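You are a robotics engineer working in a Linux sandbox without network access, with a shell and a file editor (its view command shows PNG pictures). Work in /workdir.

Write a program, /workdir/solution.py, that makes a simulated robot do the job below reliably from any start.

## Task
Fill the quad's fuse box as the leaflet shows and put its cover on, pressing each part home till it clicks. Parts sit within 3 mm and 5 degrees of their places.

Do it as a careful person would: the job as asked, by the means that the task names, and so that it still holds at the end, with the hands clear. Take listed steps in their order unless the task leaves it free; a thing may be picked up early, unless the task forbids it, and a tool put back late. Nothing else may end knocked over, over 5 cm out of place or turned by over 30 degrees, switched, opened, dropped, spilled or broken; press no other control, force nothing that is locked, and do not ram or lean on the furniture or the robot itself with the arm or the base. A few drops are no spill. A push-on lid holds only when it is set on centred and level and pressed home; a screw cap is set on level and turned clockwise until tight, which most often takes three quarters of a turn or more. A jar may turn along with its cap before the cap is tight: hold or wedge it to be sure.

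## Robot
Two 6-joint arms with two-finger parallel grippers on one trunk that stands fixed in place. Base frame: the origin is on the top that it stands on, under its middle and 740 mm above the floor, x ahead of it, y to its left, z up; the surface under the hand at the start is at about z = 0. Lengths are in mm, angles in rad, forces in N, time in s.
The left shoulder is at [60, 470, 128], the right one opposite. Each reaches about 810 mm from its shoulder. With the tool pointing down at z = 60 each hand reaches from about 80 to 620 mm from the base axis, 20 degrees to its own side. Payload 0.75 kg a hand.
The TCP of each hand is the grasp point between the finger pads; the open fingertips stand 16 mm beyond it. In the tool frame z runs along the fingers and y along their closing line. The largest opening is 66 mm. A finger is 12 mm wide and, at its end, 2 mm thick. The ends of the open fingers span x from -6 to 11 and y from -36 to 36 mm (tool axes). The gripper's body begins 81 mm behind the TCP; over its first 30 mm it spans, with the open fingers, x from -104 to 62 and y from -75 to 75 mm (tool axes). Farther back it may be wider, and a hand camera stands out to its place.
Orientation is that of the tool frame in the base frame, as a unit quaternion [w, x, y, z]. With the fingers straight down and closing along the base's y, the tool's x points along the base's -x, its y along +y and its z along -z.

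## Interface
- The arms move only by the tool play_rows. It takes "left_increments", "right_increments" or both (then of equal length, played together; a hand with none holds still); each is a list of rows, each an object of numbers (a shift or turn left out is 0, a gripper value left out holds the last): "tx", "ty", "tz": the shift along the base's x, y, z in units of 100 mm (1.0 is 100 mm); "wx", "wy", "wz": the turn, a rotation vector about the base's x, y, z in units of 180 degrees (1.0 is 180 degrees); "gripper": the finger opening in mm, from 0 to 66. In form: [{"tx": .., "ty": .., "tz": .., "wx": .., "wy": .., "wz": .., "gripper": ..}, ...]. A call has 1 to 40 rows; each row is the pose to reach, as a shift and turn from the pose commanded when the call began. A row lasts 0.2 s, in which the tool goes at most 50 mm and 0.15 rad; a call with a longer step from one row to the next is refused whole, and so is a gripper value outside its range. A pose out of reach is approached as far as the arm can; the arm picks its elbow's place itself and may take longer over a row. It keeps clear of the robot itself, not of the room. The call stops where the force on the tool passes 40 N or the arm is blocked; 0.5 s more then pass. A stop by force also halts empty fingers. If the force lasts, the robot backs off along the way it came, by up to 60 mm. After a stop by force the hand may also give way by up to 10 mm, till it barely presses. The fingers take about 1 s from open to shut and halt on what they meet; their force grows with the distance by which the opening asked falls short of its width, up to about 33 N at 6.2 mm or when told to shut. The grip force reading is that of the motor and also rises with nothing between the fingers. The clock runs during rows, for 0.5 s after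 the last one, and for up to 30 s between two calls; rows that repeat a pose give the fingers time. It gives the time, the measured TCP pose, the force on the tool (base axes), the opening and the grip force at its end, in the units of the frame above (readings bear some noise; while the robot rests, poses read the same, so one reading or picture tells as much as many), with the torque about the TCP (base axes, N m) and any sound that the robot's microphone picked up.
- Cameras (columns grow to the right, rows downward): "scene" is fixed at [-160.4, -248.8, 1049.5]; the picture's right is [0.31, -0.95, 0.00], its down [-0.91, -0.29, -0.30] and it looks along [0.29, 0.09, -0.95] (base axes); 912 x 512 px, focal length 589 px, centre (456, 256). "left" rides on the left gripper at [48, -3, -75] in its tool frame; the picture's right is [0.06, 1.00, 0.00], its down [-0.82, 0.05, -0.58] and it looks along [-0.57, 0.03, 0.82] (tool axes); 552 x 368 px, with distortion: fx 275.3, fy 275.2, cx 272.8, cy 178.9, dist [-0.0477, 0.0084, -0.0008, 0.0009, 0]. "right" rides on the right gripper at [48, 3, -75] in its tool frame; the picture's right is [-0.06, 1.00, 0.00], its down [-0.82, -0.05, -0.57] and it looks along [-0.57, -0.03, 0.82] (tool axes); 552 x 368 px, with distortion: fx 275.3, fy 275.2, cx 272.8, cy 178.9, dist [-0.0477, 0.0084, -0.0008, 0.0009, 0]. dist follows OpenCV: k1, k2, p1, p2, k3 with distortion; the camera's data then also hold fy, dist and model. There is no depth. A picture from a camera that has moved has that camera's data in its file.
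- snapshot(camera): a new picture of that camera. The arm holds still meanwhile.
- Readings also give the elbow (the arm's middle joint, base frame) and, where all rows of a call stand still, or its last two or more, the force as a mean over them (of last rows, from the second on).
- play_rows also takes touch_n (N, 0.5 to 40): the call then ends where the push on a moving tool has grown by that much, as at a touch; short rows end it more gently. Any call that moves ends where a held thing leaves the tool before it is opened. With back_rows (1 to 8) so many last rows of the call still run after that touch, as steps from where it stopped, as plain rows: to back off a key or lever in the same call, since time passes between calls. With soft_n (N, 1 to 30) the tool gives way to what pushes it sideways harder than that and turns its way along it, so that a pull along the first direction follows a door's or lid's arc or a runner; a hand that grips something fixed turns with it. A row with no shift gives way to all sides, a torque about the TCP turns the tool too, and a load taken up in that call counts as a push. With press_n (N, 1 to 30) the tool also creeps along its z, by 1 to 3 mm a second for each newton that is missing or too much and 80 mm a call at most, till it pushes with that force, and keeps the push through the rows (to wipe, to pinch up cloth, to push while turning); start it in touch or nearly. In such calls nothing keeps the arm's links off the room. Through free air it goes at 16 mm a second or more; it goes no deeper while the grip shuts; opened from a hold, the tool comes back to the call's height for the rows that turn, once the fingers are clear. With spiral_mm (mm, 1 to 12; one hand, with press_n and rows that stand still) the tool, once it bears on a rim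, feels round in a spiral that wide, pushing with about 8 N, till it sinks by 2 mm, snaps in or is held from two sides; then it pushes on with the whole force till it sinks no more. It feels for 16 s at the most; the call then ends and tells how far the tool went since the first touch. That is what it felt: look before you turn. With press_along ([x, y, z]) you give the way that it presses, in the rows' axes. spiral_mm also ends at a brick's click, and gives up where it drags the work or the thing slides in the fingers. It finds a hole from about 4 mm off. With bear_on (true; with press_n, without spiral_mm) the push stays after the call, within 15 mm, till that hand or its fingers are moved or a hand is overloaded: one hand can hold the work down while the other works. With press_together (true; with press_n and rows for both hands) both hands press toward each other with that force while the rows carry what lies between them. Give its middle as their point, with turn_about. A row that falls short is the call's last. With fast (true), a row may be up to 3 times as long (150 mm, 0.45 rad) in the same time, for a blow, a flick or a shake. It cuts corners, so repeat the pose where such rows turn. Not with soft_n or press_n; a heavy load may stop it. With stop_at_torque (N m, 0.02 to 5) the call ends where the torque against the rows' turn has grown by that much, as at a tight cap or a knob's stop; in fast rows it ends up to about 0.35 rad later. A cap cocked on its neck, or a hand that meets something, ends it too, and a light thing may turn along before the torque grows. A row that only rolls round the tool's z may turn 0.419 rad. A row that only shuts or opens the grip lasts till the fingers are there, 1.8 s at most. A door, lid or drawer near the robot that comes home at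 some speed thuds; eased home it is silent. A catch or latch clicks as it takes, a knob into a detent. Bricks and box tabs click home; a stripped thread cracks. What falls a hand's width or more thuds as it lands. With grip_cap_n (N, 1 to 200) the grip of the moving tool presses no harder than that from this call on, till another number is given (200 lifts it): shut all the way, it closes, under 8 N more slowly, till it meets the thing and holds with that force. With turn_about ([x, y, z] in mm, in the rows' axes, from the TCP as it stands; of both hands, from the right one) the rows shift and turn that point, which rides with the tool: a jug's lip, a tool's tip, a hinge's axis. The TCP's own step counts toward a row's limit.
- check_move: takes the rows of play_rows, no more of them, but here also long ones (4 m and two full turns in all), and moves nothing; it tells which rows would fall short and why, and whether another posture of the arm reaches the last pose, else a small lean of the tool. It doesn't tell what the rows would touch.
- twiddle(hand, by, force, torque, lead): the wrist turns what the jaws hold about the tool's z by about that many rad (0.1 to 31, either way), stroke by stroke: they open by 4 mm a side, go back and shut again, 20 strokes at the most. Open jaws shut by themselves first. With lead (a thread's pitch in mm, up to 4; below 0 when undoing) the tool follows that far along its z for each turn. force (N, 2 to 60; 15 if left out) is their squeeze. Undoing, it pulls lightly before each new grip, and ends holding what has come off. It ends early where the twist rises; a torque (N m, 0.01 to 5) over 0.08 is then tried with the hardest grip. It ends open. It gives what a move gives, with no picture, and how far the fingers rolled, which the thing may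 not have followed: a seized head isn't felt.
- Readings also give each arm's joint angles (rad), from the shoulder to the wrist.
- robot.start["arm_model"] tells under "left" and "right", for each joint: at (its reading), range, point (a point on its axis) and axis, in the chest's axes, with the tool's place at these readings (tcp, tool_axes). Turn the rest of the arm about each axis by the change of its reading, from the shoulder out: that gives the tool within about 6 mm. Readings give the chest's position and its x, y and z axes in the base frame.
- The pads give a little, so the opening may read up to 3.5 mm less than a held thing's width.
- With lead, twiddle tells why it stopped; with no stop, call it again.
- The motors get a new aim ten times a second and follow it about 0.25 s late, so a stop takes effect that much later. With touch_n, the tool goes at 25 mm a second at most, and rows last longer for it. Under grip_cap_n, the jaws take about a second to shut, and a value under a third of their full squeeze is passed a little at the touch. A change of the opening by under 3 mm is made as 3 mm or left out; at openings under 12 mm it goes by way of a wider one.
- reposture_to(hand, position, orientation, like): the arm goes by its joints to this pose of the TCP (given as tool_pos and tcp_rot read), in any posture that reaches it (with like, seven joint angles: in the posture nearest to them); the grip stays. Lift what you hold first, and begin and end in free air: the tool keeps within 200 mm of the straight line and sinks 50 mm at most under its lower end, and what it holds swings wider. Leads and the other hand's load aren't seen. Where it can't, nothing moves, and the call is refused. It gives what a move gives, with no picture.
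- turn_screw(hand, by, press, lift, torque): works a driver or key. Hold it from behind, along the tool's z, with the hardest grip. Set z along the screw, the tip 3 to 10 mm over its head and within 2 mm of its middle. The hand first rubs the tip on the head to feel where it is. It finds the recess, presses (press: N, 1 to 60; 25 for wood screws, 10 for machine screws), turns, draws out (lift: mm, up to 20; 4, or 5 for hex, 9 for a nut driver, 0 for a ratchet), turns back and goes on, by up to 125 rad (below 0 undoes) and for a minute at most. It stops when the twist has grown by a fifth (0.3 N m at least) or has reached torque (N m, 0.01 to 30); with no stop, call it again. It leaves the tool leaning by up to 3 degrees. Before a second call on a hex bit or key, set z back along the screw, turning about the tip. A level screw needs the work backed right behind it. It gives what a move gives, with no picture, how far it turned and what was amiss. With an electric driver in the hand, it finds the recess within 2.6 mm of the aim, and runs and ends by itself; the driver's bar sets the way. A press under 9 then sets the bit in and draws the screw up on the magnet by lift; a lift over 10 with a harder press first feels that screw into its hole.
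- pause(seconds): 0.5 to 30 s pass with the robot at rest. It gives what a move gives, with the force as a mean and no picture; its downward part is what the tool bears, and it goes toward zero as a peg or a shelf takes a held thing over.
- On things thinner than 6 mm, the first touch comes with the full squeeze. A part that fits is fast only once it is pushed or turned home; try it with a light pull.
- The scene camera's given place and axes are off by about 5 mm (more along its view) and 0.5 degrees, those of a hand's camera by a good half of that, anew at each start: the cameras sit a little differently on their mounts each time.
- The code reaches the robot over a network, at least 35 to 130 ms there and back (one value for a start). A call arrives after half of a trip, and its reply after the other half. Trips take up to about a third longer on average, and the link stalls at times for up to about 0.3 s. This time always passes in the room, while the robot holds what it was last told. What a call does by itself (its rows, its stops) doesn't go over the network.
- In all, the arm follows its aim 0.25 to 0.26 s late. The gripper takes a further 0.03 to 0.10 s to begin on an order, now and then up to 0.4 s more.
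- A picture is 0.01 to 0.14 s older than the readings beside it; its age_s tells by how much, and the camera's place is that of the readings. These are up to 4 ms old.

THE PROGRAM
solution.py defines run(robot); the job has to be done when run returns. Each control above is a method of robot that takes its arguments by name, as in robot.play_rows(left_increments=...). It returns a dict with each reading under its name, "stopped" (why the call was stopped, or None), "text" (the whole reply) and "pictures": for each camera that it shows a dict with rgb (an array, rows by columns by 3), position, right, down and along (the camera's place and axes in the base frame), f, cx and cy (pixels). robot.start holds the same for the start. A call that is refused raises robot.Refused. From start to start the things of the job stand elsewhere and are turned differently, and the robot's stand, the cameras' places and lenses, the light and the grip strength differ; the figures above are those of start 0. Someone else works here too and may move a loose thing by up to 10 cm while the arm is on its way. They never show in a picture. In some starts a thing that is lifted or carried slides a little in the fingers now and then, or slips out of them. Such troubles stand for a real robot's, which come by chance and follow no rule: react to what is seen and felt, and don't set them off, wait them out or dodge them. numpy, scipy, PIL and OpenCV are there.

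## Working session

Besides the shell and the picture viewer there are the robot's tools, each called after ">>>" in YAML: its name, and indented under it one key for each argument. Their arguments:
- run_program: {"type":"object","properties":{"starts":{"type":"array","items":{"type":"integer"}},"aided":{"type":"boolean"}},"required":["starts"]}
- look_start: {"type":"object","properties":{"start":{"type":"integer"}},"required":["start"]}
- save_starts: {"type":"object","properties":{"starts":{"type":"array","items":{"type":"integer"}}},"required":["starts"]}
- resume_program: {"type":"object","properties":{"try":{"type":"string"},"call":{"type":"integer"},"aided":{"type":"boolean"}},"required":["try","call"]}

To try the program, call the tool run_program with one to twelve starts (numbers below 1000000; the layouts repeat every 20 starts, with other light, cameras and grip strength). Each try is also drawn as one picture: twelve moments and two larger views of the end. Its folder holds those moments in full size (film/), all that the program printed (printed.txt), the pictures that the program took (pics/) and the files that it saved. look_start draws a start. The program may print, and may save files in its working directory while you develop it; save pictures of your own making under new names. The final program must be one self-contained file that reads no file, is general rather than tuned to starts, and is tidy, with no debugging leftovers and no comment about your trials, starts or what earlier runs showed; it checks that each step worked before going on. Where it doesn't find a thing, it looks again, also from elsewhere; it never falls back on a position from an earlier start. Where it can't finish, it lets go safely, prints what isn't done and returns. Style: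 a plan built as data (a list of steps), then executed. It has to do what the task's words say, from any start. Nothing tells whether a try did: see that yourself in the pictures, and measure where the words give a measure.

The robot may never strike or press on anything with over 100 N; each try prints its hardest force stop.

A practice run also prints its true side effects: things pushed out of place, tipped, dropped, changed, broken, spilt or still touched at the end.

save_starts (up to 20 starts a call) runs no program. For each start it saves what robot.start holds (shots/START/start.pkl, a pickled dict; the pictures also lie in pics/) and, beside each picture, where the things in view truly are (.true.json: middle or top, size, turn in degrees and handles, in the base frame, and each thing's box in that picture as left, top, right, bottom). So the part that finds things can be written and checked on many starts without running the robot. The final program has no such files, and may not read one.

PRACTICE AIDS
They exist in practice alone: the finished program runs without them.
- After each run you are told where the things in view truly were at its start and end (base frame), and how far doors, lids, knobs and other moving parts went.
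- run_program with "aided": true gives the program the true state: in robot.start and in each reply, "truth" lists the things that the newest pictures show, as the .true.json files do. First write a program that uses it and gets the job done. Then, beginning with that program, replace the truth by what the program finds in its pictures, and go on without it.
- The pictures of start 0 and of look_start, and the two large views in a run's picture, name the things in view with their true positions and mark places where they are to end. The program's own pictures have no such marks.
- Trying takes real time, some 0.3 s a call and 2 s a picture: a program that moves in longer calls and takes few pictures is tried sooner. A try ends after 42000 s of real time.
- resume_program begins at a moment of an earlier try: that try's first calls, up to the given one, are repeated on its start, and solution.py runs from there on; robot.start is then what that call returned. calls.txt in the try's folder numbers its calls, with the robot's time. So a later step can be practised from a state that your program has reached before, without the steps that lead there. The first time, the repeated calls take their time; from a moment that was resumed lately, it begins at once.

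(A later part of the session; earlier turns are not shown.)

>>> run_program:
  starts: [1060,1061,1062,1063,1064,1065,1066,1067,1071,1072,1074,1076]

```text
start 1060: the program ran to its end; ended at 800 s after 498 calls; force stops 0; side effects: none; picture: runs/033_start1060/film.png
truly, at the start (base frame, mm): yellow maxi fuse middle [128.0, 100.0, 23.0], turned -90.0 degrees; green maxi fuse middle [128.0, 220.0, 23.0], turned -90.0 degrees; orange maxi fuse middle [128.0, 60.0, 23.0], turned -90.0 degrees; red maxi fuse middle [128.0, 140.0, 23.0], turned -90.0 degrees; blue maxi fuse middle [128.0, 260.0, 23.0], turned -90.0 degrees; cube relay middle [103.0, -281.0, 26.0], turned -90.0 degrees; cube relay middle [103.0, -339.0, 26.0], turned -90.0 degrees; clear fuse cover middle [194.0, -312.0, 23.0], turned -105.0 degrees; fuse box leaflet middle [396.0, -359.0, 133.0], turned -79.0 degrees; white maxi fuse middle [128.0, 180.0, 23.0], turned -90.0 degrees; flashlight middle [438.0, 485.0, 22.0], turned -35.0 degrees
truly, at the end (base frame, mm): yellow maxi fuse middle [127.0, -47.0, 38.0], turned -90.0 degrees; green maxi fuse middle [127.0, -101.0, 38.0], turned -90.0 degrees; orange maxi fuse middle [127.0, -83.0, 38.0], turned -90.0 degrees; red maxi fuse middle [128.0, -29.0, 39.0], turned -90.0 degrees; blue maxi fuse middle [128.0, -65.0, 38.0], turned -90.0 degrees; cube relay middle [128.0, -129.0, 40.0], turned -90.0 degrees; cube relay middle [128.0, -163.0, 40.0], turned -89.0 degrees; clear fuse cover middle [128.0, -100.0, 40.0], turned -90.0 degrees; fuse box leaflet middle [396.0, -359.0, 133.0], turned -79.0 degrees; flashlight middle [438.0, 485.0, 22.0], turned -35.0 degrees; white maxi fuse middle [128.0, 180.0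, 23.0], turned -90.0 degrees
The fuse box is filled and covered.
MB 231 cpu 265

start 1061: the program ran to its end; ended at 728 s after 464 calls; force stops 0; side effects: none; picture: runs/033_start1061/film.png
truly, at the start (base frame, mm): yellow maxi fuse middle [128.0, 100.0, 23.0], turned -90.0 degrees; green maxi fuse middle [128.0, 220.0, 23.0], turned -90.0 degrees; orange maxi fuse middle [128.0, 60.0, 23.0], turned -90.0 degrees; red maxi fuse middle [128.0, 140.0, 23.0], turned -90.0 degrees; blue maxi fuse middle [128.0, 260.0, 23.0], turned -90.0 degrees; cube relay middle [103.0, -281.0, 26.0], turned -90.0 degrees; cube relay middle [103.0, -339.0, 26.0], turned -90.0 degrees; clear fuse cover middle [215.0, -375.0, 23.0], turned -84.0 degrees; fuse box leaflet middle [383.0, -355.0, 133.0], turned -84.0 degrees; white maxi fuse middle [128.0, 180.0, 23.0], turned -90.0 degrees; flashlight middle [438.0, 485.0, 22.0], turned -35.0 degrees
truly, at the end (base frame, mm): yellow maxi fuse middle [129.0, -47.0, 38.0], turned -90.0 degrees; green maxi fuse middle [128.0, -101.0, 38.0], turned -90.0 degrees; orange maxi fuse middle [128.0, -83.0, 38.0], turned -90.0 degrees; red maxi fuse middle [128.0, -29.0, 38.0], turned -90.0 degrees; blue maxi fuse middle [128.0, -65.0, 38.0], turned -90.0 degrees; cube relay middle [128.0, -129.0, 40.0], turned -89.0 degrees; cube relay middle [128.0, -163.0, 40.0], turned -90.0 degrees; clear fuse cover middle [128.0, -100.0, 40.0], turned -90.0 degrees; fuse box leaflet middle [383.0, -355.0, 133.0], turned -84.0 degrees; flashlight middle [438.0, 485.0, 22.0], turned -35.0 degrees; white maxi fuse middle [128.0, 180.0, 23.0], turned -90.0 degrees
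The fuse box is filled and covered.
MB 230 cpu 251

start 1062: the program ran to its end; ended at 734 s after 476 calls; force stops 0; side effects: none; picture: runs/033_start1062/film.png
truly, at the start (base frame, mm): yellow maxi fuse middle [128.0, 100.0, 23.0], turned -90.0 degrees; green maxi fuse middle [128.0, 220.0, 23.0], turned -90.0 degrees; orange maxi fuse middle [128.0, 60.0, 23.0], turned -90.0 degrees; red maxi fuse middle [128.0, 140.0, 23.0], turned -90.0 degrees; blue maxi fuse middle [128.0, 260.0, 23.0], turned -90.0 degrees; cube relay middle [103.0, -281.0, 26.0], turned -90.0 degrees; cube relay middle [103.0, -339.0, 26.0], turned -90.0 degrees; clear fuse cover middle [212.0, -307.0, 23.0], turned -95.0 degrees; fuse box leaflet middle [412.0, -336.0, 133.0], turned -76.0 degrees; white maxi fuse middle [128.0, 180.0, 23.0], turned -90.0 degrees; flashlight middle [438.0, 485.0, 22.0], turned -35.0 degrees
truly, at the end (base frame, mm): yellow maxi fuse middle [128.0, -47.0, 38.0], turned -90.0 degrees; green maxi fuse middle [128.0, -101.0, 38.0], turned -90.0 degrees; orange maxi fuse middle [129.0, -83.0, 38.0], turned -90.0 degrees; red maxi fuse middle [129.0, -29.0, 38.0], turned -90.0 degrees; blue maxi fuse middle [128.0, -65.0, 38.0], turned -90.0 degrees; cube relay middle [128.0, -129.0, 40.0], turned -90.0 degrees; cube relay middle [128.0, -163.0, 40.0], turned -90.0 degrees; clear fuse cover middle [128.0, -100.0, 40.0], turned -90.0 degrees; fuse box leaflet middle [412.0, -336.0, 133.0], turned -76.0 degrees; flashlight middle [438.0, 485.0, 22.0], turned -35.0 degrees; white maxi fuse middle [128.0, 180.0, 23.0], turned -90.0 degrees
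The fuse box is filled and covered.
MB 230 cpu 250

start 1063: the program ran to its end; ended at 740 s after 470 calls; force stops 0; side effects: none; picture: runs/033_start1063/film.png
truly, at the start (base frame, mm): yellow maxi fuse middle [128.0, 100.0, 23.0], turned -90.0 degrees; green maxi fuse middle [128.0, 220.0, 23.0], turned -90.0 degrees; orange maxi fuse middle [128.0, 60.0, 23.0], turned -90.0 degrees; red maxi fuse middle [128.0, 140.0, 23.0], turned -90.0 degrees; blue maxi fuse middle [128.0, 260.0, 23.0], turned -90.0 degrees; cube relay middle [103.0, -281.0, 26.0], turned -90.0 degrees; cube relay middle [103.0, -339.0, 26.0], turned -90.0 degrees; clear fuse cover middle [197.0, -316.0, 23.0], turned -91.0 degrees; fuse box leaflet middle [404.0, -342.0, 133.0], turned -82.0 degrees; white maxi fuse middle [128.0, 180.0, 23.0], turned -90.0 degrees; flashlight middle [438.0, 485.0, 22.0], turned -35.0 degrees
truly, at the end (base frame, mm): yellow maxi fuse middle [128.0, -47.0, 38.0], turned -90.0 degrees; green maxi fuse middle [128.0, -101.0, 38.0], turned -90.0 degrees; orange maxi fuse middle [128.0, -83.0, 37.0], turned -90.0 degrees; red maxi fuse middle [128.0, -29.0, 38.0], turned -90.0 degrees; blue maxi fuse middle [129.0, -65.0, 38.0], turned -90.0 degrees; cube relay middle [128.0, -129.0, 40.0], turned -90.0 degrees; cube relay middle [128.0, -163.0, 40.0], turned -90.0 degrees; clear fuse cover middle [128.0, -100.0, 40.0], turned -90.0 degrees; fuse box leaflet middle [404.0, -342.0, 133.0], turned -82.0 degrees; flashlight middle [438.0, 485.0, 22.0], turned -35.0 degrees; white maxi fuse middle [128.0, 180.0, 23.0], turned -90.0 degrees
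The fuse box is filled and covered.
MB 231 cpu 272

start 1064: the program ran to its end; ended at 743 s after 475 calls; force stops 0; side effects: none; picture: runs/033_start1064/film.png
truly, at the start (base frame, mm): yellow maxi fuse middle [128.0, 100.0, 23.0], turned -90.0 degrees; green maxi fuse middle [128.0, 220.0, 23.0], turned -90.0 degrees; orange maxi fuse middle [128.0, 60.0, 23.0], turned -90.0 degrees; red maxi fuse middle [128.0, 140.0, 23.0], turned -90.0 degrees; blue maxi fuse middle [128.0, 260.0, 23.0], turned -90.0 degrees; cube relay middle [103.0, -281.0, 26.0], turned -90.0 degrees; cube relay middle [103.0, -339.0, 26.0], turned -90.0 degrees; clear fuse cover middle [209.0, -307.0, 23.0], turned -77.0 degrees; fuse box leaflet middle [423.0, -333.0, 133.0], turned -78.0 degrees; white maxi fuse middle [128.0, 180.0, 23.0], turned -90.0 degrees
truly, at the end (base frame, mm): yellow maxi fuse middle [127.0, -47.0, 38.0], turned -90.0 degrees; green maxi fuse middle [127.0, -101.0, 38.0], turned -90.0 degrees; orange maxi fuse middle [127.0, -83.0, 38.0], turned -90.0 degrees; red maxi fuse middle [127.0, -29.0, 38.0], turned -90.0 degrees; blue maxi fuse middle [127.0, -65.0, 38.0], turned -90.0 degrees; cube relay middle [128.0, -129.0, 40.0], turned -90.0 degrees; cube relay middle [128.0, -163.0, 40.0], turned -90.0 degrees; clear fuse cover middle [128.0, -100.0, 40.0], turned -90.0 degrees; fuse box leaflet middle [423.0, -333.0, 133.0], turned -78.0 degrees; flashlight middle [438.0, 485.0, 22.0], turned -35.0 degrees; white maxi fuse middle [128.0, 180.0, 23.0], turned -90.0 degrees
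The fuse box is filled and covered.
MB 230 cpu 259

start 1065: the program ran to its end; ended at 1024 s after 631 calls; force stops 0; side effects: none; picture: runs/033_start1065/film.png
truly, at the start (base frame, mm): yellow maxi fuse middle [228.0, 100.0, 23.0], turned -90.0 degrees; green maxi fuse middle [228.0, 220.0, 23.0], turned -90.0 degrees; orange maxi fuse middle [228.0, 60.0, 23.0], turned -90.0 degrees; red maxi fuse middle [228.0, 140.0, 23.0], turned -90.0 degrees; blue maxi fuse middle [228.0, 260.0, 23.0], turned -90.0 degrees; cube relay middle [203.0, -281.0, 26.0], turned -90.0 degrees; cube relay middle [203.0, -339.0, 26.0], turned -90.0 degrees; clear fuse cover middle [274.0, -357.0, 23.0], turned -98.0 degrees; white maxi fuse middle [228.0, 180.0, 23.0], turned -90.0 degrees; fuse box leaflet middle [502.0, -354.0, 133.0], turned -79.0 degrees
truly, at the end (base frame, mm): yellow maxi fuse middle [228.0, -47.0, 38.0], turned -90.0 degrees; green maxi fuse middle [229.0, -101.0, 38.0], turned -90.0 degrees; orange maxi fuse middle [228.0, -83.0, 38.0], turned -90.0 degrees; red maxi fuse middle [228.0, -29.0, 38.0], turned -90.0 degrees; blue maxi fuse middle [228.0, -65.0, 38.0], turned -90.0 degrees; cube relay middle [228.0, -129.0, 40.0], turned -90.0 degrees; cube relay middle [228.0, -163.0, 40.0], turned -90.0 degrees; clear fuse cover middle [228.0, -100.0, 40.0], turned -90.0 degrees; fuse box leaflet middle [502.0, -354.0, 133.0], turned -79.0 degrees; white maxi fuse middle [228.0, 180.0, 23.0], turned -90.0 degrees
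359 FAULT it slipped out of the fingers
467 FAULT the dropped relay isn't where it was seen
The fuse box is filled and covered.
MB 239 cpu 315

start 1066: the program ran to its end; ended at 769 s after 499 calls; force stops 0; side effects: none; picture: runs/033_start1066/film.png
truly, at the start (base frame, mm): yellow maxi fuse middle [128.0, 100.0, 23.0], turned -90.0 degrees; green maxi fuse middle [128.0, 220.0, 23.0], turned -90.0 degrees; orange maxi fuse middle [128.0, 60.0, 23.0], turned -90.0 degrees; red maxi fuse middle [128.0, 140.0, 23.0], turned -90.0 degrees; blue maxi fuse middle [128.0, 260.0, 23.0], turned -90.0 degrees; cube relay middle [103.0, -281.0, 26.0], turned -90.0 degrees; cube relay middle [103.0, -339.0, 26.0], turned -90.0 degrees; clear fuse cover middle [198.0, -269.0, 23.0], turned -105.0 degrees; fuse box leaflet middle [377.0, -332.0, 133.0], turned -87.0 degrees; white maxi fuse middle [128.0, 180.0, 23.0], turned -90.0 degrees; flashlight middle [438.0, 485.0, 22.0], turned -35.0 degrees
truly, at the end (base frame, mm): yellow maxi fuse middle [128.0, -47.0, 38.0], turned -90.0 degrees; green maxi fuse middle [127.0, -101.0, 37.0], turned -90.0 degrees; orange maxi fuse middle [128.0, -83.0, 37.0], turned -90.0 degrees; red maxi fuse middle [128.0, -29.0, 39.0], turned -90.0 degrees; blue maxi fuse middle [128.0, -65.0, 38.0], turned -90.0 degrees; cube relay middle [128.0, -129.0, 41.0], turned -90.0 degrees; cube relay middle [128.0, -162.0, 41.0], turned -90.0 degrees; clear fuse cover middle [128.0, -100.0, 40.0], turned -90.0 degrees; fuse box leaflet middle [377.0, -332.0, 133.0], turned -87.0 degrees; flashlight middle [438.0, 485.0, 22.0], turned -35.0 degrees; white maxi fuse middle [128.0, 180.0, 23.0], turned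 -90.0 degrees
441 FAULT the cover has been moved
The fuse box is filled and covered.
MB 230 cpu 272

start 1067: the program ran to its end; ended at 710 s after 457 calls; force stops 0; side effects: none; picture: runs/033_start1067/film.png
truly, at the start (base frame, mm): yellow maxi fuse middle [128.0, 100.0, 23.0], turned -90.0 degrees; green maxi fuse middle [128.0, 220.0, 23.0], turned -90.0 degrees; orange maxi fuse middle [128.0, 60.0, 23.0], turned -90.0 degrees; red maxi fuse middle [128.0, 140.0, 23.0], turned -90.0 degrees; blue maxi fuse middle [128.0, 260.0, 23.0], turned -90.0 degrees; cube relay middle [103.0, -281.0, 26.0], turned -90.0 degrees; cube relay middle [103.0, -339.0, 26.0], turned -90.0 degrees; clear fuse cover middle [212.0, -279.0, 23.0], turned -100.0 degrees; fuse box leaflet middle [373.0, -312.0, 133.0], turned -91.0 degrees; white maxi fuse middle [128.0, 180.0, 23.0], turned -90.0 degrees; flashlight middle [438.0, 485.0, 22.0], turned -35.0 degrees
truly, at the end (base frame, mm): yellow maxi fuse middle [129.0, -47.0, 38.0], turned -90.0 degrees; green maxi fuse middle [129.0, -101.0, 38.0], turned -90.0 degrees; orange maxi fuse middle [129.0, -83.0, 38.0], turned -90.0 degrees; red maxi fuse middle [129.0, -29.0, 38.0], turned -90.0 degrees; blue maxi fuse middle [129.0, -65.0, 37.0], turned -90.0 degrees; cube relay middle [128.0, -129.0, 40.0], turned -90.0 degrees; cube relay middle [128.0, -163.0, 40.0], turned -89.0 degrees; clear fuse cover middle [128.0, -100.0, 40.0], turned -90.0 degrees; fuse box leaflet middle [373.0, -312.0, 133.0], turned -91.0 degrees; flashlight middle [438.0, 485.0, 22.0], turned -35.0 degrees; white maxi fuse middle [128.0, 180.0, 23.0], turned -90.0 degrees
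The fuse box is filled and covered.
MB 230 cpu 254

start 1071: the program ran to its end; ended at 805 s after 499 calls; force stops 0; side effects: none; picture: runs/033_start1071/film.png
truly, at the start (base frame, mm): yellow maxi fuse middle [278.0, 50.0, 23.0], turned -90.0 degrees; green maxi fuse middle [278.0, 170.0, 23.0], turned -90.0 degrees; orange maxi fuse middle [278.0, 10.0, 23.0], turned -90.0 degrees; red maxi fuse middle [278.0, 90.0, 23.0], turned -90.0 degrees; blue maxi fuse middle [278.0, 210.0, 23.0], turned -90.0 degrees; cube relay middle [253.0, -331.0, 26.0], turned -90.0 degrees; cube relay middle [253.0, -389.0, 26.0], turned -90.0 degrees; clear fuse cover middle [335.0, -393.0, 23.0], turned -84.0 degrees; white maxi fuse middle [278.0, 130.0, 23.0], turned -90.0 degrees; fuse box leaflet middle [559.0, -379.0, 133.0], turned -106.0 degrees
truly, at the end (base frame, mm): yellow maxi fuse middle [278.0, -97.0, 39.0], turned -90.0 degrees; green maxi fuse middle [278.0, -151.0, 38.0], turned -90.0 degrees; orange maxi fuse middle [277.0, -133.0, 38.0], turned -90.0 degrees; red maxi fuse middle [278.0, -79.0, 38.0], turned -90.0 degrees; blue maxi fuse middle [277.0, -115.0, 38.0], turned -90.0 degrees; cube relay middle [278.0, -179.0, 40.0], turned -90.0 degrees; cube relay middle [278.0, -213.0, 41.0], turned -90.0 degrees; clear fuse cover middle [278.0, -150.0, 40.0], turned -90.0 degrees; fuse box leaflet middle [559.0, -379.0, 133.0], turned -106.0 degrees; white maxi fuse middle [278.0, 130.0, 23.0], turned -90.0 degrees
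66 HEARD pop
66 FAULT it sat crooked
The fuse box is filled and covered.
MB 230 cpu 299

start 1072: the program ran to its end; ended at 791 s after 485 calls; force stops 0; side effects: none; picture: runs/033_start1072/film.png
truly, at the start (base frame, mm): yellow maxi fuse middle [278.0, 50.0, 23.0], turned -90.0 degrees; green maxi fuse middle [278.0, 170.0, 23.0], turned -90.0 degrees; orange maxi fuse middle [278.0, 10.0, 23.0], turned -90.0 degrees; red maxi fuse middle [278.0, 90.0, 23.0], turned -90.0 degrees; blue maxi fuse middle [278.0, 210.0, 23.0], turned -90.0 degrees; cube relay middle [253.0, -331.0, 26.0], turned -90.0 degrees; cube relay middle [253.0, -389.0, 26.0], turned -90.0 degrees; clear fuse cover middle [330.0, -445.0, 23.0], turned -93.0 degrees; white maxi fuse middle [278.0, 130.0, 23.0], turned -90.0 degrees; fuse box leaflet middle [531.0, -395.0, 133.0], turned -83.0 degrees
truly, at the end (base frame, mm): yellow maxi fuse middle [278.0, -97.0, 38.0], turned -90.0 degrees; green maxi fuse middle [278.0, -151.0, 38.0], turned -90.0 degrees; orange maxi fuse middle [279.0, -133.0, 38.0], turned -90.0 degrees; red maxi fuse middle [279.0, -79.0, 38.0], turned -90.0 degrees; blue maxi fuse middle [279.0, -115.0, 38.0], turned -90.0 degrees; cube relay middle [278.0, -179.0, 41.0], turned -90.0 degrees; cube relay middle [278.0, -213.0, 41.0], turned -90.0 degrees; clear fuse cover middle [278.0, -150.0, 40.0], turned -90.0 degrees; fuse box leaflet middle [531.0, -395.0, 133.0], turned -83.0 degrees; white maxi fuse middle [278.0, 130.0, 23.0], turned -90.0 degrees
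The fuse box is filled and covered.
MB 230 cpu 271

start 1074: the program ran to its end; ended at 819 s after 489 calls; force stops 0; side effects: none; picture: runs/033_start1074/film.png
truly, at the start (base frame, mm): yellow maxi fuse middle [278.0, 50.0, 23.0], turned -90.0 degrees; green maxi fuse middle [278.0, 170.0, 23.0], turned -90.0 degrees; orange maxi fuse middle [278.0, 10.0, 23.0], turned -90.0 degrees; red maxi fuse middle [278.0, 90.0, 23.0], turned -90.0 degrees; blue maxi fuse middle [278.0, 210.0, 23.0], turned -90.0 degrees; cube relay middle [253.0, -331.0, 26.0], turned -90.0 degrees; cube relay middle [253.0, -389.0, 26.0], turned -90.0 degrees; clear fuse cover middle [323.0, -429.0, 23.0], turned -89.0 degrees; white maxi fuse middle [278.0, 130.0, 23.0], turned -90.0 degrees; fuse box leaflet middle [542.0, -398.0, 133.0], turned -88.0 degrees
truly, at the end (base frame, mm): yellow maxi fuse middle [279.0, -97.0, 38.0], turned -90.0 degrees; green maxi fuse middle [279.0, -151.0, 38.0], turned -90.0 degrees; orange maxi fuse middle [279.0, -133.0, 38.0], turned -90.0 degrees; red maxi fuse middle [279.0, -79.0, 38.0], turned -90.0 degrees; blue maxi fuse middle [279.0, -115.0, 38.0], turned -90.0 degrees; cube relay middle [278.0, -179.0, 41.0], turned -90.0 degrees; cube relay middle [278.0, -213.0, 40.0], turned -90.0 degrees; clear fuse cover middle [278.0, -150.0, 40.0], turned -90.0 degrees; fuse box leaflet middle [542.0, -398.0, 133.0], turned -88.0 degrees; white maxi fuse middle [278.0, 130.0, 23.0], turned -90.0 degrees
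432 FAULT it slipped out of the fingers
The fuse box is filled and covered.
MB 230 cpu 283

start 1076: the program ran to its end; ended at 721 s after 471 calls; force stops 0; side effects: none; picture: runs/033_start1076/film.png
truly, at the start (base frame, mm): yellow maxi fuse middle [278.0, 50.0, 23.0], turned -90.0 degrees; green maxi fuse middle [278.0, 170.0, 23.0], turned -90.0 degrees; orange maxi fuse middle [278.0, 10.0, 23.0], turned -90.0 degrees; red maxi fuse middle [278.0, 90.0, 23.0], turned -90.0 degrees; blue maxi fuse middle [278.0, 210.0, 23.0], turned -90.0 degrees; cube relay middle [253.0, -331.0, 26.0], turned -90.0 degrees; cube relay middle [253.0, -389.0, 26.0], turned -90.0 degrees; clear fuse cover middle [318.0, -385.0, 23.0], turned -93.0 degrees; white maxi fuse middle [278.0, 130.0, 23.0], turned -90.0 degrees; fuse box leaflet middle [515.0, -390.0, 133.0], turned -85.0 degrees
truly, at the end (base frame, mm): yellow maxi fuse middle [279.0, -97.0, 38.0], turned -90.0 degrees; green maxi fuse middle [278.0, -151.0, 38.0], turned -90.0 degrees; orange maxi fuse middle [279.0, -133.0, 38.0], turned -90.0 degrees; red maxi fuse middle [279.0, -79.0, 38.0], turned -90.0 degrees; blue maxi fuse middle [278.0, -115.0, 38.0], turned -90.0 degrees; cube relay middle [278.0, -179.0, 41.0], turned -90.0 degrees; cube relay middle [278.0, -213.0, 40.0], turned -90.0 degrees; clear fuse cover middle [278.0, -150.0, 40.0], turned -90.0 degrees; fuse box leaflet middle [515.0, -390.0, 133.0], turned -85.0 degrees; white maxi fuse middle [278.0, 130.0, 23.0], turned -90.0 degrees
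The fuse box is filled and covered.
MB 230 cpu 259
```

View /workdir/runs/033_start1065/film.png

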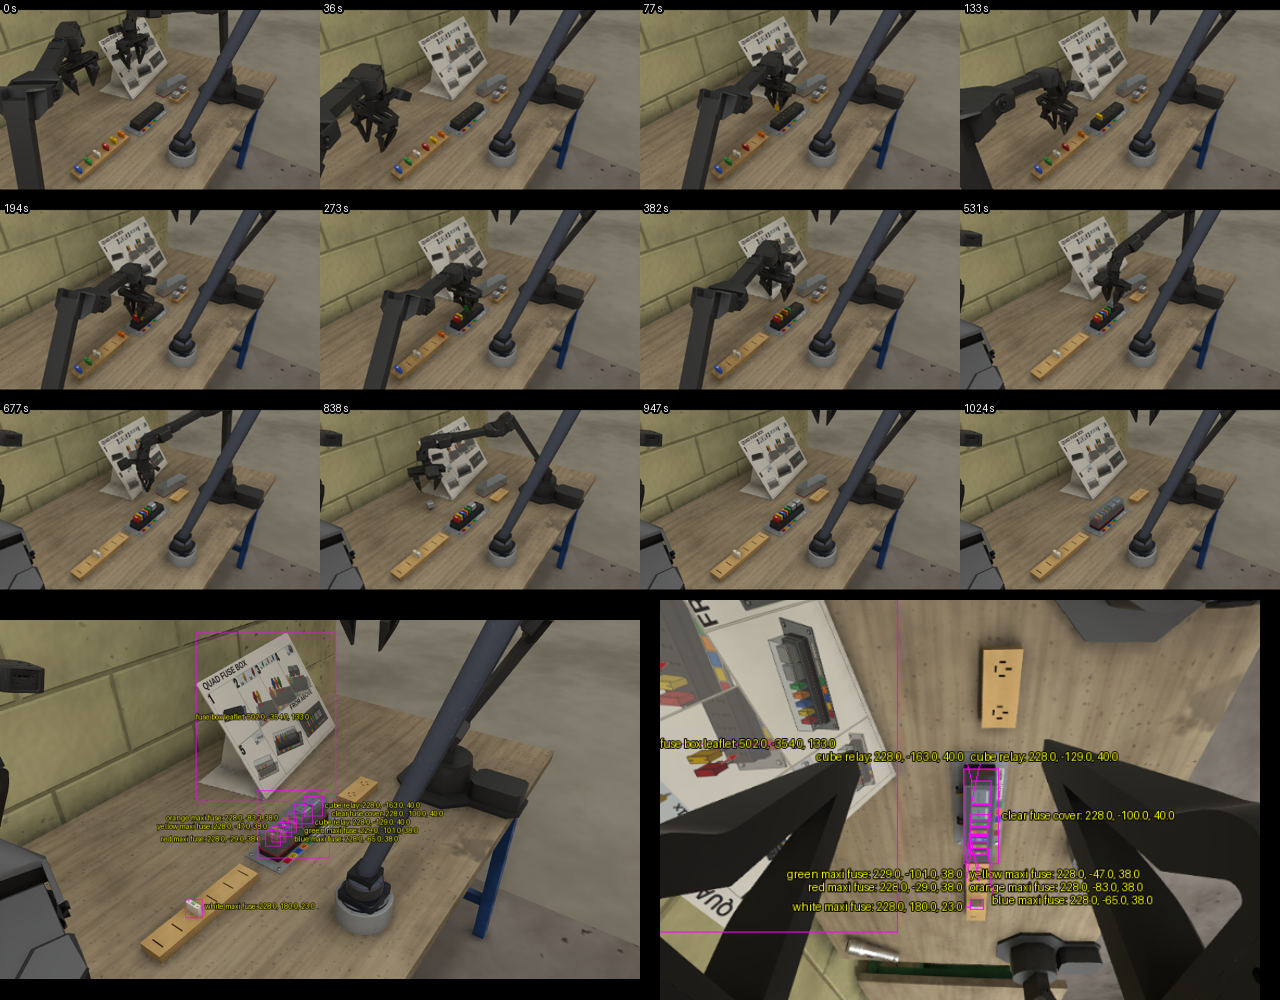

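```bash
cd /workdir && cp -r src src_bak033 && grep -n -A14 -B8 'fault' runs/033_start1074/notes.txt | cut -c1-170
```

```text
279-405 survey cover left (220, 50, 0) [(np.float64(0.6), 316, -444), (np.float64(0.59), 312, -442), (np.float64(0.6), 318, -446)]
280-408 survey cover right (220, 50, 0) []
281-411 survey cover left (300, 450, 15) []
282-414 survey cover right (300, 450, 15) [(np.float64(0.88), 324, -445), (np.float64(0.88), 324, -445), (np.float64(0.88), 324, -445)]
283-418 see fuse box m 2.21 w 4 sl 0/0 [ 7.7 -1.9 2.7 0.2 -0.3 -0.8]
284-421 see cover m 0.99 w 18 sl 0/0 [-2.2 9.5 -4.5 -1.7 0.1 1.6]
285-424 see cover m 0.89 w 4 sl 0/0 [1.8 3.1 1.7 0.2 0.1 0.4]
286-426 see cover m 0.97 w 4 sl 0/0 [ 0.3 1.5 0.7 -0.2 -0.1 0.2]
287:432 fault it slipped out of the fingers
288-438 see fuse box m 2.21 w 4 sl 0/0 [-0.9 -0.9 -0.5 -0.3 0. -0. ]
289-441 see cover m 0.95 w 4 sl 0/0 [-5.3 -4.9 -2.8 0. -0.2 8.6]
290-444 see cover m 0.97 w 4 sl 0/0 [ 1. 3.8 1. -0. 0.2 0.3]
291-446 see cover m 0.89 w 4 sl 0/0 [ 0.8 1.7 1.2 -0.5 -0.2 -0. ]
292-452 feel cover s 0.93 [ 0. -1.8 2. 1.1 -0.1 0.4] 49.2
293-452 lifted [ 27.3 -273.7] h 33.5 [ 1.5 0.9 11.3] [-0. -0. -3.]
294-456 feel cover s 1.02 S [-0. -1.8 2.1 0.9 -0.1 0.2] 49.2
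295-456 see fuse box m 1.85 w 2.5 sl 0/0 [ 1.3 0.2 1.4 -0.2 -0.9 -0.4]
296-456 hover [ 0.1 -0.6] h 68.9 [0.4 1. 0.5] [1. 1. 2.]
297-458 shifted s 0.97 [-0. 0.2 0.2] [-0.2 -0. -0.1]
298-458 see fuse box m 1.85 w 2.5 sl 0/0 [-0.6 1.1 -0.5 0.3 0. 0.2]
299-458 hover [ 0.1 -0.8] h 53.1 [-0.3 0.2 -0.2] [0. 1. 1.]
300-460 shifted s 0.96 [0. 0.2 0. ] [0. 0. 0.1]
301-460 see fuse box m 1.87 w 1 sl 0/0 [-0.7 0.8 0.3 0. 0.1 0.2]
```

```bash
cd /workdir && cat src/a_core.py src/b_edges.py
```

```text
import contextlib
import copy
import itertools
from collections import namedtuple

import cv2
import numpy as np
from scipy import optimize, special
from scipy.spatial.transform import Rotation


# ---------------------------------------------------------------- frames

QUARTERS = (0, 90, 180, 270)


def frame(rot=None, pos=(0, 0, 0)):
    out = np.eye(4)
    if rot is not None:
        out[:3, :3] = rot
    out[:3, 3] = pos
    return out


def shift(x=0.0, y=0.0, z=0.0):
    return frame(None, (x, y, z))


def turn(axis, degrees):
    return frame(Rotation.from_euler(axis, degrees, degrees=True).as_matrix())


def inv(pose):
    return frame(pose[:3, :3].T, -pose[:3, :3].T @ pose[:3, 3])


def place(pose, points):
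    return np.asarray(points, float) @ pose[:3, :3].T + pose[:3, 3]


def twist(vector):
    """The frame for a shift (first three, mm) and a rotation vector (last three)."""
    return frame(Rotation.from_rotvec(vector[3:]).as_matrix(), vector[:3])


def untwist(pose):
    return np.r_[pose[:3, 3], Rotation.from_matrix(pose[:3, :3]).as_rotvec()]


def heading(pose):
    return np.degrees(np.arctan2(pose[1, 0], pose[0, 0]))


def tilt(pose):
    return np.degrees(np.arccos(np.clip(pose[2, 2], -1, 1)))


def upright(pose, height):
    return shift(pose[0, 3], pose[1, 3], height) @ turn("z", heading(pose))


def blend(pose, other, share):
    return pose @ twist(share * untwist(inv(pose) @ other))


def grid_of(*axes):
    """All offsets on a grid; each axis is given as its reach and its step."""
    values = [np.arange(-int(reach / step), int(reach / step) + 1) * float(step) for reach, step in axes]
    return np.stack(np.meshgrid(*values, indexing="ij"), -1).reshape(-1, len(axes))


def reading_pose(reply, side):
    w, x, y, z = reply[side + "_tcp_rot"]
    return frame(Rotation.from_quat([x, y, z, w]).as_matrix(), reply[side + "_tool_pos"])


# ---------------------------------------------------------------- pictures

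class View:
    """One picture with its lens, the place of its camera as read, and a mask of what to ignore."""

    def __init__(self, picture):
        self.rgb = np.asarray(picture["rgb"], np.float32)
        self.height, self.width = self.rgb.shape[:2]
        self.focal = np.array([picture["f"], picture.get("fy", picture["f"])], float)
        self.centre = np.array([picture["cx"], picture["cy"]], float)
        self.dist = np.array(picture.get("dist", np.zeros(5)), float)
        u, _, vt = np.linalg.svd(np.array([picture["right"], picture["down"], picture["along"]], float).T)
        self.pose = frame(u @ vt, picture["position"])
        self.mask = np.zeros((self.height, self.width), np.float32)
        self.wood = None

    def without(self, mask):
        other = copy.copy(self)
        other.mask = np.maximum(self.mask, mask)
        return other

    def against(self, wood):
        """The picture with the bench's own tones made known, against which small things are told from their likes."""
        other = copy.copy(self)
        other.wood = wood
        return other

    def pixels(self, points):
        """Where points of the camera's frame lie in the picture."""
        depth = np.maximum(points[..., 2], 1e-3)
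        x, y = np.clip(points[..., 0] / depth, -1.6, 1.6), np.clip(points[..., 1] / depth, -1.6, 1.6)
        k1, k2, p1, p2, k3 = self.dist[:5]
        r2 = x * x + y * y
        gain = 1 + r2 * (k1 + r2 * (k2 + r2 * k3))
        bent = np.stack([x * gain + 2 * p1 * x * y + p2 * (r2 + 2 * x * x),
                         y * gain + 2 * p2 * x * y + p1 * (r2 + 2 * y * y)], -1)
        return bent * self.focal + self.centre

    def project(self, pose, points):
        return self.pixels(place(pose, points))

    def rays(self, pixels):
        """Directions in the camera's frame, with a depth of one."""
        pixels = np.asarray(pixels, float)
        rays = np.concatenate([(pixels - self.centre) / self.focal, np.ones(pixels.shape[:-1] + (1,))], -1)
        for _ in range(8):
            rays[..., :2] += (pixels - self.pixels(rays)) / self.focal
        return rays

    def inside(self, pixels, margin=0):
        return ((pixels >= margin) & (pixels <= np.array([self.width, self.height]) - 1 - margin)).all(-1)


def sample(image, pixels, border=cv2.BORDER_REPLICATE):
    """The image's values at fractional pixels, for any shape of pixel array."""
    flat = np.asarray(pixels, np.float32).reshape(-1, 2)
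    count = len(flat)
    grid = np.zeros((-(-max(count, 1) // 1024) * 1024, 2), np.float32)
    grid[:count] = flat
    values = cv2.remap(image, grid.reshape(-1, 1024, 2), None, cv2.INTER_LINEAR, borderMode=border)
    return values.reshape((-1,) + image.shape[2:])[:count].reshape(np.shape(pixels)[:-1] + image.shape[2:])


def vertex(before, peak, after):
    """The offset of a parabola's top from the middle one of three values."""
    bend = np.minimum(before - 2 * peak + after, -1e-9)
    return np.clip(0.5 * (before - after) / bend, -0.5, 0.5)


def misfits(view, pose, marks):
    return ((view.project(pose, marks[0]) - marks[1]) * marks[2]).sum(-1)


def fit_pose(view, pose, marks, prior, spread, scale):
    """Moves a thing's pose (in the camera's frame) till its points lie on their marks.

    marks holds the points, the pixels where they were seen, the direction along which each was
    measured and its weight. Returns the pose and the misfits in pixels.
    """
    stiffness, steps = np.diag(1 / np.asarray(spread, float)), np.diag([1e-2] * 3 + [1e-4] * 3)
    for _ in range(6):
        error = misfits(view, pose, marks)
        slope = np.stack([(misfits(view, pose @ twist(step), marks) - error) / step.sum() for step in steps], 1)
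        trust = np.sqrt(marks[3]) / (1 + (error / scale) ** 2) / max(0.5 * scale, 0.35)
        system = np.vstack([slope * trust[:, None], stiffness])
        wanted = -np.r_[error * trust, stiffness @ untwist(inv(prior) @ pose)]
        pose = pose @ twist(np.linalg.lstsq(system, wanted, rcond=None)[0])
    return pose, misfits(view, pose, marks)


def join(*marks):
    return tuple(np.concatenate(column) for column in zip(*marks))


# ---------------------------------------------------------------- edges of known shapes

Block = namedtuple("Block", "low high colour skip radius", defaults=[0.0])
PAINT = "top side foot"
BENCH = grid_of((407, 11), (600, 11), (0, 1)) + (253, 0, 0)
REDNESS, YELLOWNESS = np.array([(0.775, -1.225, 0.45), (0.6, 0.4, -1)], np.float32)


def block(x, y, z, colour, skip="", radius=0.0):
    """A cuboid from half widths or ranges; skip names the levels whose edges don't show, radius rounds them."""
    low, high = np.array([(-v, v) if np.isscalar(v) else v for v in (x, y, z)], float).T
    return Block(low, high, colour, skip, radius)


def moved(blocks, x=0.0, y=0.0, z=0.0):
    return [b._replace(low=b.low + (x, y, z), high=b.high + (x, y, z)) for b in blocks]


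def solid(blocks):
    return [b for b in blocks if (b.high - b.low).min() > 0.3]


def bounds(blocks):
    return np.min([b.low for b in blocks], 0), np.max([b.high for b in blocks], 0)


def cast(eye, rays, blocks, inset=0.0):
    """How far along each ray the first block lies, which it is, and along which axis its face looks."""
    rays = np.where(np.abs(rays) < 1e-9, 1e-9, rays)
    a = (np.array([b.low for b in blocks]) + inset - eye)[:, None] / rays
    b = (np.array([b.high for b in blocks]) - inset - eye)[:, None] / rays
    near, leave = np.minimum(a, b), np.maximum(a, b).min(2)
    enter = np.where((near.max(2) < leave) & (leave > 0), near.max(2), np.inf)
    which, index = enter.argmin(0), np.arange(len(rays))
    return enter[which, index], which, near[which, index].argmax(1)


def hidden(eye, points, blocks):
    """Which points lie behind one of the solid blocks, seen from the eye."""
    return cast(eye, points - eye, solid(blocks), 0.08)[0] < 1


def line_points(start, end, step, trim=1.0):
    length = np.linalg.norm(end - start)
    count = max(1, int(round((length - 2 * trim) / step)))
    along = length / 2 + ((np.arange(count) + 0.5) / count - 0.5) * max(length - 2 * trim, 0)
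    tangent = (end - start) / length
    return start + along[:, None] * tangent, np.tile(tangent, (count, 1))


def ring(x, y, z, steps=(3, 2), trim=2.5, middle=0.0):
    """Points and directions round a level rectangle."""
    corners = np.array([(x, y, z), (-x, y, z), (-x, -y, z), (x, -y, z)], float) + (middle, 0, 0)
    return join(*[line_points(corners[i], corners[i - 1], steps[i % 2], trim) for i in range(4)])


def block_edges(view, pose, blocks, step):
    """Points and directions of the edges that the camera can see and tell apart."""
    eye = inv(pose)[:3, 3]
    found = [(np.zeros((0, 3)),) * 3]
    for low, high, _, skip, radius in blocks:
        ends = np.array([low, high])
        for axis, i, j in itertools.product(range(3), (0, 1), (0, 1)):
            a, b = [k for k in range(3) if k != axis]
            level = "side" if axis == 2 else ("foot", "top")[j]
            if level in skip or high[axis] - low[axis] < 1.5:
                continue
            start, end = low.copy(), high.copy()
            start[a] = end[a] = ends[i, a]
            start[b] = end[b] = ends[j, b]
            facing = [(eye[a] - start[a]) * (2 * i - 1) > 0, (eye[b] - start[b]) * (2 * j - 1) > 0]
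            if not any(facing) or (radius and all(facing)):
                continue
            spots, ways = line_points(start, end, step, 1 + radius)
            corner = np.zeros(3)
            corner[[a, b]] = 2 * i - 1, 2 * j - 1
            outward = np.cross(ways[0], eye - start)
            rounding = radius * (outward * np.sign(outward @ corner) / np.linalg.norm(outward) - corner)
            if all(facing):
                here = view.project(pose, spots)
                along = view.project(pose, spots + ways) - here
                along /= np.linalg.norm(along, axis=1, keepdims=True) + 1e-9
                keep = np.ones(len(spots), bool)
                for k, side in ((a, i), (b, j)):
                    across = spots.copy()
                    across[:, k] = ends[1 - side, k]
                    gap = view.project(pose, across) - here
                    keep &= np.abs(gap[:, 0] * along[:, 1] - gap[:, 1] * along[:, 0]) > 3.5
                spots, ways = spots[keep], ways[keep]
            found.append((spots, ways, spots + rounding))
    sharp, tangents, points = join(*found)
    keep = ~hidden(eye, sharp, blocks)
    return points[keep], tangents[keep]


def edge_frames(view, pose, points, tangents):
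    here = view.project(pose, points)
    along = view.project(pose, points + 0.5 * tangents) - here
    size = np.linalg.norm(along, axis=1, keepdims=True) + 1e-9
    along = along / size
    return here, along, np.c_[-along[:, 1], along[:, 0]], 2 * size[:, 0]


def edge_marks(view, pose, edges, reach, floor=4.0, sort="step"):
    """Looks across each edge point for the nearest "step" in colour, "rise" in light or thin "red" line."""
    points, tangents = edges
    here, along, normal, size = edge_frames(view, pose, points, tangents)
    keep = view.inside(here, 3) & (place(pose, points)[:, 2] > 15) & (size > 0.35) & (sample(view.mask, here) < 0.5)
    points, here, along, normal = points[keep], here[keep], along[keep], normal[keep]
    offsets = np.arange(-reach - 0.5, reach + 0.6, 0.5)
    span = np.arange(-5.5, 5.6) if sort == "red" else np.arange(-2.5, 2.6)

    def profile(across):
        grid = here[:, None, None] + (offsets + across)[:, None, None] * normal[:, None, None]
        return sample(view.rgb, grid + span[:, None] * along[:, None, None]).mean(2)

    if sort == "red":
        steep = ((profile(-1) + profile(0) + profile(1)) / 3 - (profile(-4) + profile(4)) / 2) @ REDNESS
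    else:
        change = (profile(1) + profile(0.5) - profile(-0.5) - profile(-1)) / 2
        steep = change.sum(2) / np.sqrt(3) if sort == "rise" else np.linalg.norm(change, axis=2)
    middle = steep[:, 1:-1]
    peaks = (middle >= steep[:, :-2]) & (middle > steep[:, 2:]) & (middle > floor)
    merit = peaks * np.sqrt(np.abs(middle)) * np.exp(-0.5 * (offsets[1:-1] / (0.6 * reach)) ** 2)
    rows, best = np.arange(len(points)), merit.argmax(1) + 1
    found = offsets[best] + 0.5 * vertex(steep[rows, best - 1], steep[rows, best], steep[rows, best + 1])
    weights = peaks.any(1) * np.clip(steep[rows, best] / (4 * floor), 0, 1)
    return points, here + found[:, None] * normal, normal, weights


def support(marks, misfit, within=1.0):
    """The share of the points looked for that were found where the fitted pose puts them."""
    return float(((marks[3] > 0) & (np.abs(misfit) < within)).sum() / max(len(misfit), 1))


def closeness(marks, misfit):
    """Like the support, but faint marks and those that lie a little off count less."""
    return float((marks[3] / (1 + (misfit / 0.6) ** 2)).sum() / max(len(misfit), 1))


# ---------------------------------------------------------------- colours of known shapes

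def tones(rgb):
    """Brightness and two colour contrasts, on a scale where light and colour cast only add a constant."""
    axes = np.array([(0.2, 0.2, 0.2), (1, -1, 0), (0.5, 0.5, -1)], np.float32)
    return np.log(np.asarray(rgb, np.float32) + 12) @ axes.T


def beside(shown, wood):
    """Tones by how much greyer or yellower than the bench they are, which shadows don't change."""
    return np.clip(shown - wood, (0, 0, -0.25), (0, 0, 0.3)).astype(np.float32)


def bench_tones(view):
    pixels = view.project(inv(view.pose), BENCH)
    shown = tones(sample(view.rgb, pixels)[view.inside(pixels) & (sample(view.mask, pixels) < 0.5)])
    return np.median(shown[shown[:, 2] > np.percentile(shown[:, 2], 25)], 0)


def bareness(view, points):
    """For points of the base's frame: 1 where bare bench shows behind them, -1 where a thing does, else 0."""
    pixels = view.project(inv(view.pose), points)
    shown = tones(sample(cv2.GaussianBlur(view.rgb, (0, 0), 1.5), pixels)) - bench_tones(view)
    bare = np.linalg.norm(shown * (0.2, 1.4, 1), axis=-1) < 0.12
    return np.where(bare, 1, -1) * view.inside(pixels) * (sample(view.mask, pixels) < 0.5)


def blurred(values, weight, sigma):
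    """Blurs the values where they have weight; the blurred weight is the last channel."""
    both = cv2.GaussianBlur(np.dstack([values * weight[..., None], weight]).astype(np.float32), (0, 0), sigma)
    both[..., :-1] /= both[..., -1:] + 1e-4
    return both


def skin(eye, blocks, blur):
    """Points all over a shape as seen from the eye, and the blurred tones that they should show."""
    low, high = bounds(blocks)
    corners = np.array(list(itertools.product(*zip(low, high))))
    corners[:, 2] = np.minimum(corners[:, 2], eye[2] - 30)
    spread = (eye + (corners - eye) * (eye[2] / (eye[2] - corners[:, 2:])))[:, :2]
    step = max(blur / 3, 0.8)
    xs, ys = (np.arange(max(a, c - 40), min(b, d + 40), step)
              for a, b, c, d in zip(spread.min(0), spread.max(0), low, high))
    if eye[2] < 10 or min(len(xs), len(ys)) < 2:
        return np.zeros((2, 0, 3))
    grid = np.stack(np.meshgrid(xs, ys, [0.0], indexing="ij"), -1)[:, :, 0]
    rays = grid.reshape(-1, 3) - eye
    depth, which, axis = join(*[cast(eye, some, blocks) for some in np.array_split(rays, 1 + len(rays) // 1000)])
    colours = np.array([b.colour or (np.nan,) * 3 for b in blocks], float)[which]
    known = np.isfinite(depth) & np.isfinite(colours[:, 0])
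    shown = np.nan_to_num(tones(np.where(axis[:, None] == 2, colours, 0.68 * np.maximum(colours - (15, 22, 32), 0))))
    wanted = blurred(shown.reshape(grid.shape), known.reshape(grid.shape[:2]) * 1.0, blur / step).reshape(-1, 4)
    keep = known & (wanted[:, 3] > 0.7)
    return eye + depth[keep, None] * rays[keep], wanted[keep, :3]


def likeness(view, image, poses, points, wanted):
    """For each pose, from -1 to 1, how like the wanted tones the picture is. Hidden points count against it."""
    scores = []
    if view.wood is not None:
        wanted = beside(wanted, tones(WOOD))
    lens = np.array([(view.focal[0], 0, view.centre[0]), (0, view.focal[1], view.centre[1]), (0, 0, 1)])
    points = np.c_[points, np.ones(len(points))].astype(np.float32).T
    for part in np.array_split((lens @ poses[:, :3]).astype(np.float32), 1 + len(poses) // 2000):
        rays = part @ points
        depth = np.maximum(rays[:, 2], 1e-3)
        values = cv2.remap(image, rays[:, 0] / depth, rays[:, 1] / depth, cv2.INTER_LINEAR)
        weight = values[..., 3]
        total = weight.sum(1) + 1e-3
        seen = values[..., :3] * weight[..., None]
        a, b = np.einsum("nmc->nc", seen), weight @ wanted
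        both = np.einsum("nmc,mc->n", seen, wanted) - (a * b).sum(1) / total
        power = (np.einsum("nmc,nmc->n", seen, values[..., :3]) + weight @ (wanted ** 2).sum(1)
                 - (a * a + b * b - (view.wood is not None) * (a - b) ** 2).sum(1) / total)
        scores.append(2 * both / (power + (len(wanted) - total) * wanted.var(0).sum() * 0.5))
    return np.concatenate(scores)


def plain(view, sigma):
    """The picture's tones without the lens's distortion, blurred."""
    grid = np.stack(np.meshgrid(np.arange(view.width), np.arange(view.height)), -1)
    pixels = view.pixels(np.dstack([(grid - view.centre) / view.focal, np.ones(grid.shape[:2])]))
    free = sample(1 - view.mask, pixels, cv2.BORDER_CONSTANT)
    shown = tones(view.rgb) if view.wood is None else beside(tones(view.rgb), view.wood)
    out = blurred(sample(shown, pixels), free, sigma)
    out[..., 3] = free
    return out


def twists(vectors):
    poses = np.tile(np.eye(4), (len(vectors), 1, 1))
    poses[:, :3, :3], poses[:, :3, 3] = Rotation.from_rotvec(vectors[:, 3:]).as_matrix(), vectors[:, :3]
    return poses


def climb(pose, spread, blurs, scorer_for):
    """Searches about that spread round a pose for the best score, from coarse to fine."""
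    dice, spread = np.random.default_rng(0), np.asarray(spread, float)
    mean, scatter, score = np.zeros(6), np.eye(6), -1.0
    for blur in blurs:
        scorer = scorer_for(pose @ twist(mean * spread), blur)
        if scorer is None:
            return pose, -1.0
        for _ in range(5):
            tries = np.r_[[mean], dice.multivariate_normal(mean, scatter, 450)]
            scores = scorer(pose @ twists(tries * spread))
            elite = tries[np.argsort(0.002 * (tries ** 2).sum(1) - scores)[:40]]
            scatter = 0.25 * scatter + 0.75 * (elite - mean).T @ (elite - mean) / len(elite)
            mean, score = elite.mean(0), scores.max()
        scatter = scatter + 0.007 * np.eye(6)
    return pose @ twist(mean * spread), float(score)


def colour_scorer(view, pose, blocks, blur):
    """A function that scores poses near this one by a shape's colours, if enough of it is in view."""
    points, wanted = skin(inv(pose)[:3, 3], blocks, blur)
    pixels = view.project(pose, points)
    keep = np.flatnonzero(view.inside(pixels) & (sample(view.mask, pixels) < 0.5))
    if len(keep) < 60:
        return None
    keep = np.random.default_rng(0).permutation(keep)[:900]
    image = plain(view, blur * view.focal[0] / max(np.median(place(pose, points[keep])[:, 2]), 40))
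    return lambda poses: likeness(view, image, poses, points[keep], wanted[keep])


def match(view, pose, blocks, spread, blurs=(6, 3, 1.5)):
    """Finds the pose, within about that spread, at which a shape's colours fit the picture best."""
    return climb(pose, spread, blurs, lambda best, blur: colour_scorer(view, best, blocks, blur))


def match_lines(view, pose, spread, points, hue):
    """Finds the pose, within about that spread, that puts these points on thin lines of that hue."""
    tinged = cv2.GaussianBlur(view.rgb @ hue, (0, 0), 1.5)
    ridge = cv2.morphologyEx(tinged, cv2.MORPH_TOPHAT, cv2.getStructuringElement(cv2.MORPH_ELLIPSE, (13, 13)))
    ridge = np.clip((ridge - np.median(ridge)) * 60 / view.rgb.mean(), 0, 1.5 if hue is REDNESS else 5)

    def scorer_for(best, blur):
        pixels = view.project(best, points)
        shown = points[view.inside(pixels, 8) & (sample(view.mask, pixels) < 0.5)]
        image = cv2.GaussianBlur(ridge / max(ridge.max(), 1), (0, 0), blur) * max(1, blur / 2)

        def scorer(poses):
            moved_points = shown @ poses[:, :3, :3].transpose(0, 2, 1) + poses[:, None, :3, 3]
            return sample(image, view.pixels(moved_points), cv2.BORDER_CONSTANT).mean(1)

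        return scorer if len(shown) >= 20 else None

    return climb(pose, spread, (7, 4, 1.5), scorer_for)[0]


def fitness(view, pose, blocks):
    scorer = colour_scorer(view, pose, blocks, 2)
    return float(scorer(pose[None])[0]) if scorer else -1.0


def sweep(view, blocks, height, turns, count=3):
    """The likeliest few places for a shape that stands anywhere on the bench, in the camera's frame."""
    spots = BENCH + (0, 0, height)
    seen = place(inv(view.pose), spots)
    spots = spots[view.inside(view.pixels(seen)) & (seen[:, 2] > 50) & (np.abs(seen[:, :2]).max(1) < 1.2 * seen[:, 2])]
    if len(spots) == 0:
        return []
    points, wanted = skin(np.array([0, 0, 5000.0]), blocks, 6)
    keep = np.random.default_rng(0).permutation(len(points))[:160]
    image = plain(view, 5 * view.focal[0] / np.median(place(inv(view.pose), spots)[:, 2]))
    vectors = np.zeros((len(spots) * len(turns), 6))
    vectors[:, :3], vectors[:, 5] = np.repeat(spots, len(turns), 0), np.tile(np.radians(turns), len(spots))
    poses = inv(view.pose) @ twists(vectors)
    scores, found = likeness(view, image, poses, points[keep], wanted[keep]), []
    for _ in range(count):
        best = scores.argmax()
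        found.append(poses[best])
        same = np.linalg.norm(vectors[:, :2] - vectors[best, :2], axis=1) < 40
        scores[same & (np.cos(vectors[:, 5] - vectors[best, 5]) > 0)] = -1
    return found
```

```bash
cd /workdir && for d in runs/0*; do if [ -f $d/notes.txt ]; then n=$(grep -c 'slipped out' $d/notes.txt); if [ $n -gt 0 ]; then drop=$(grep -c -i 'DROP ' $d/printed.txt); echo "$d $n $(grep -B3 -m1 'slipped out' $d/notes.txt | cut -c1-28 | tr '\n' '|')"; fi; fi; done | cut -c1-170; ls runs | cut -c1-3 | uniq -c | tr '\n' ' '; cat t_drop.py
```

```text
runs/022_start27 1 484 see relay rack m 1.52 w |490 feel lamps relay s 0.81 |490 lifted [ -9.4 -176.6] h |491 fault it slipped out of |
runs/022_start34 1 430 feel winch relay s 0.66 |430 clicked [-0.7 -0.1] h 0.|430 fault it sits crooked|432 fault it slipped out of |
runs/023_start1000 1 375 see relay rack m 1.58 w |381 feel lamps relay s 0.85 |381 lifted [ -20.2 -177.7] h|382 fault it slipped out of |
runs/028_start1025 1 295 see relay rack m 1.80 w |305 feel winch relay s 0.88 |305 lifted [ -26.1 -142.2] h|306 fault it slipped out of |
runs/030_start1020 2 265 see dropped relay m 0.84|268 see dropped relay m 0.87|270 see dropped relay m 0.71|277 fault it slipped out of |
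runs/031_start1007 1 488 see dropped relay m 0.56|491 see dropped relay m 0.84|493 see dropped relay m 0.77|498 fault it slipped out of |
runs/033_start1065 1 348 see relay rack m 1.72 w |358 feel lamps relay s 0.85 |358 lifted [ -26.8 -166.5] h|359 fault it slipped out of |
runs/033_start1074 1 421 see cover m 0.99 w 18 sl|424 see cover m 0.89 w 4 sl |426 see cover m 0.97 w 4 sl |432 fault it slipped out of |
      1 002       2 003       1 004       1 005      12 006       2 007       1 008       1 009       2 010       1 011       1 012       1 013       1 014       1 015       6 016       8 017       8 018       6 019       1 020       2 021       3 022      12 023       1 024      10 025       1 026       6 027      12 028       8 029       4 030      12 031      12 032      12 033 
def _drop(job, part):
    rng=np.random.default_rng(int(os.getcwd().split('start')[-1])*7+3)
    job.take(part); hand=job.hand
    goal=shift(z=15)@job.over_seat(part,63)
    start,way=hand.pose,between(hand.pose,goal)
    n=9; parts=np.arange(1,n+1)/n
    rows=[row_of(between(hand.command,advanced(advanced(start,way*p**2*(3-2*p)),hand.lag))) for p in parts]
    k=int(rng.integers(1,8)); rows[k]['gripper']=34.
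    hand.take(job.robot.play_rows(**{hand.side+'_increments':rows})); hand.command=hand.pose; hand.slack=np.zeros(6); hand.least_opening=0
    job.held=None
    job.withdraw()
    job.clear(); r=job.robot.snapshot(camera='scene')
    print('drop',k,[(t['centre'],t['tilt'],t['yaw']) for t in r.get('truth',[]) if 'relay' in t['name']])
_plan=plan
def plan():
    s=_plan(); n=8+int(os.getcwd()[-1])%2
    return s[:n]+[('drop',_drop,s[n][2])]+s[n:]
```

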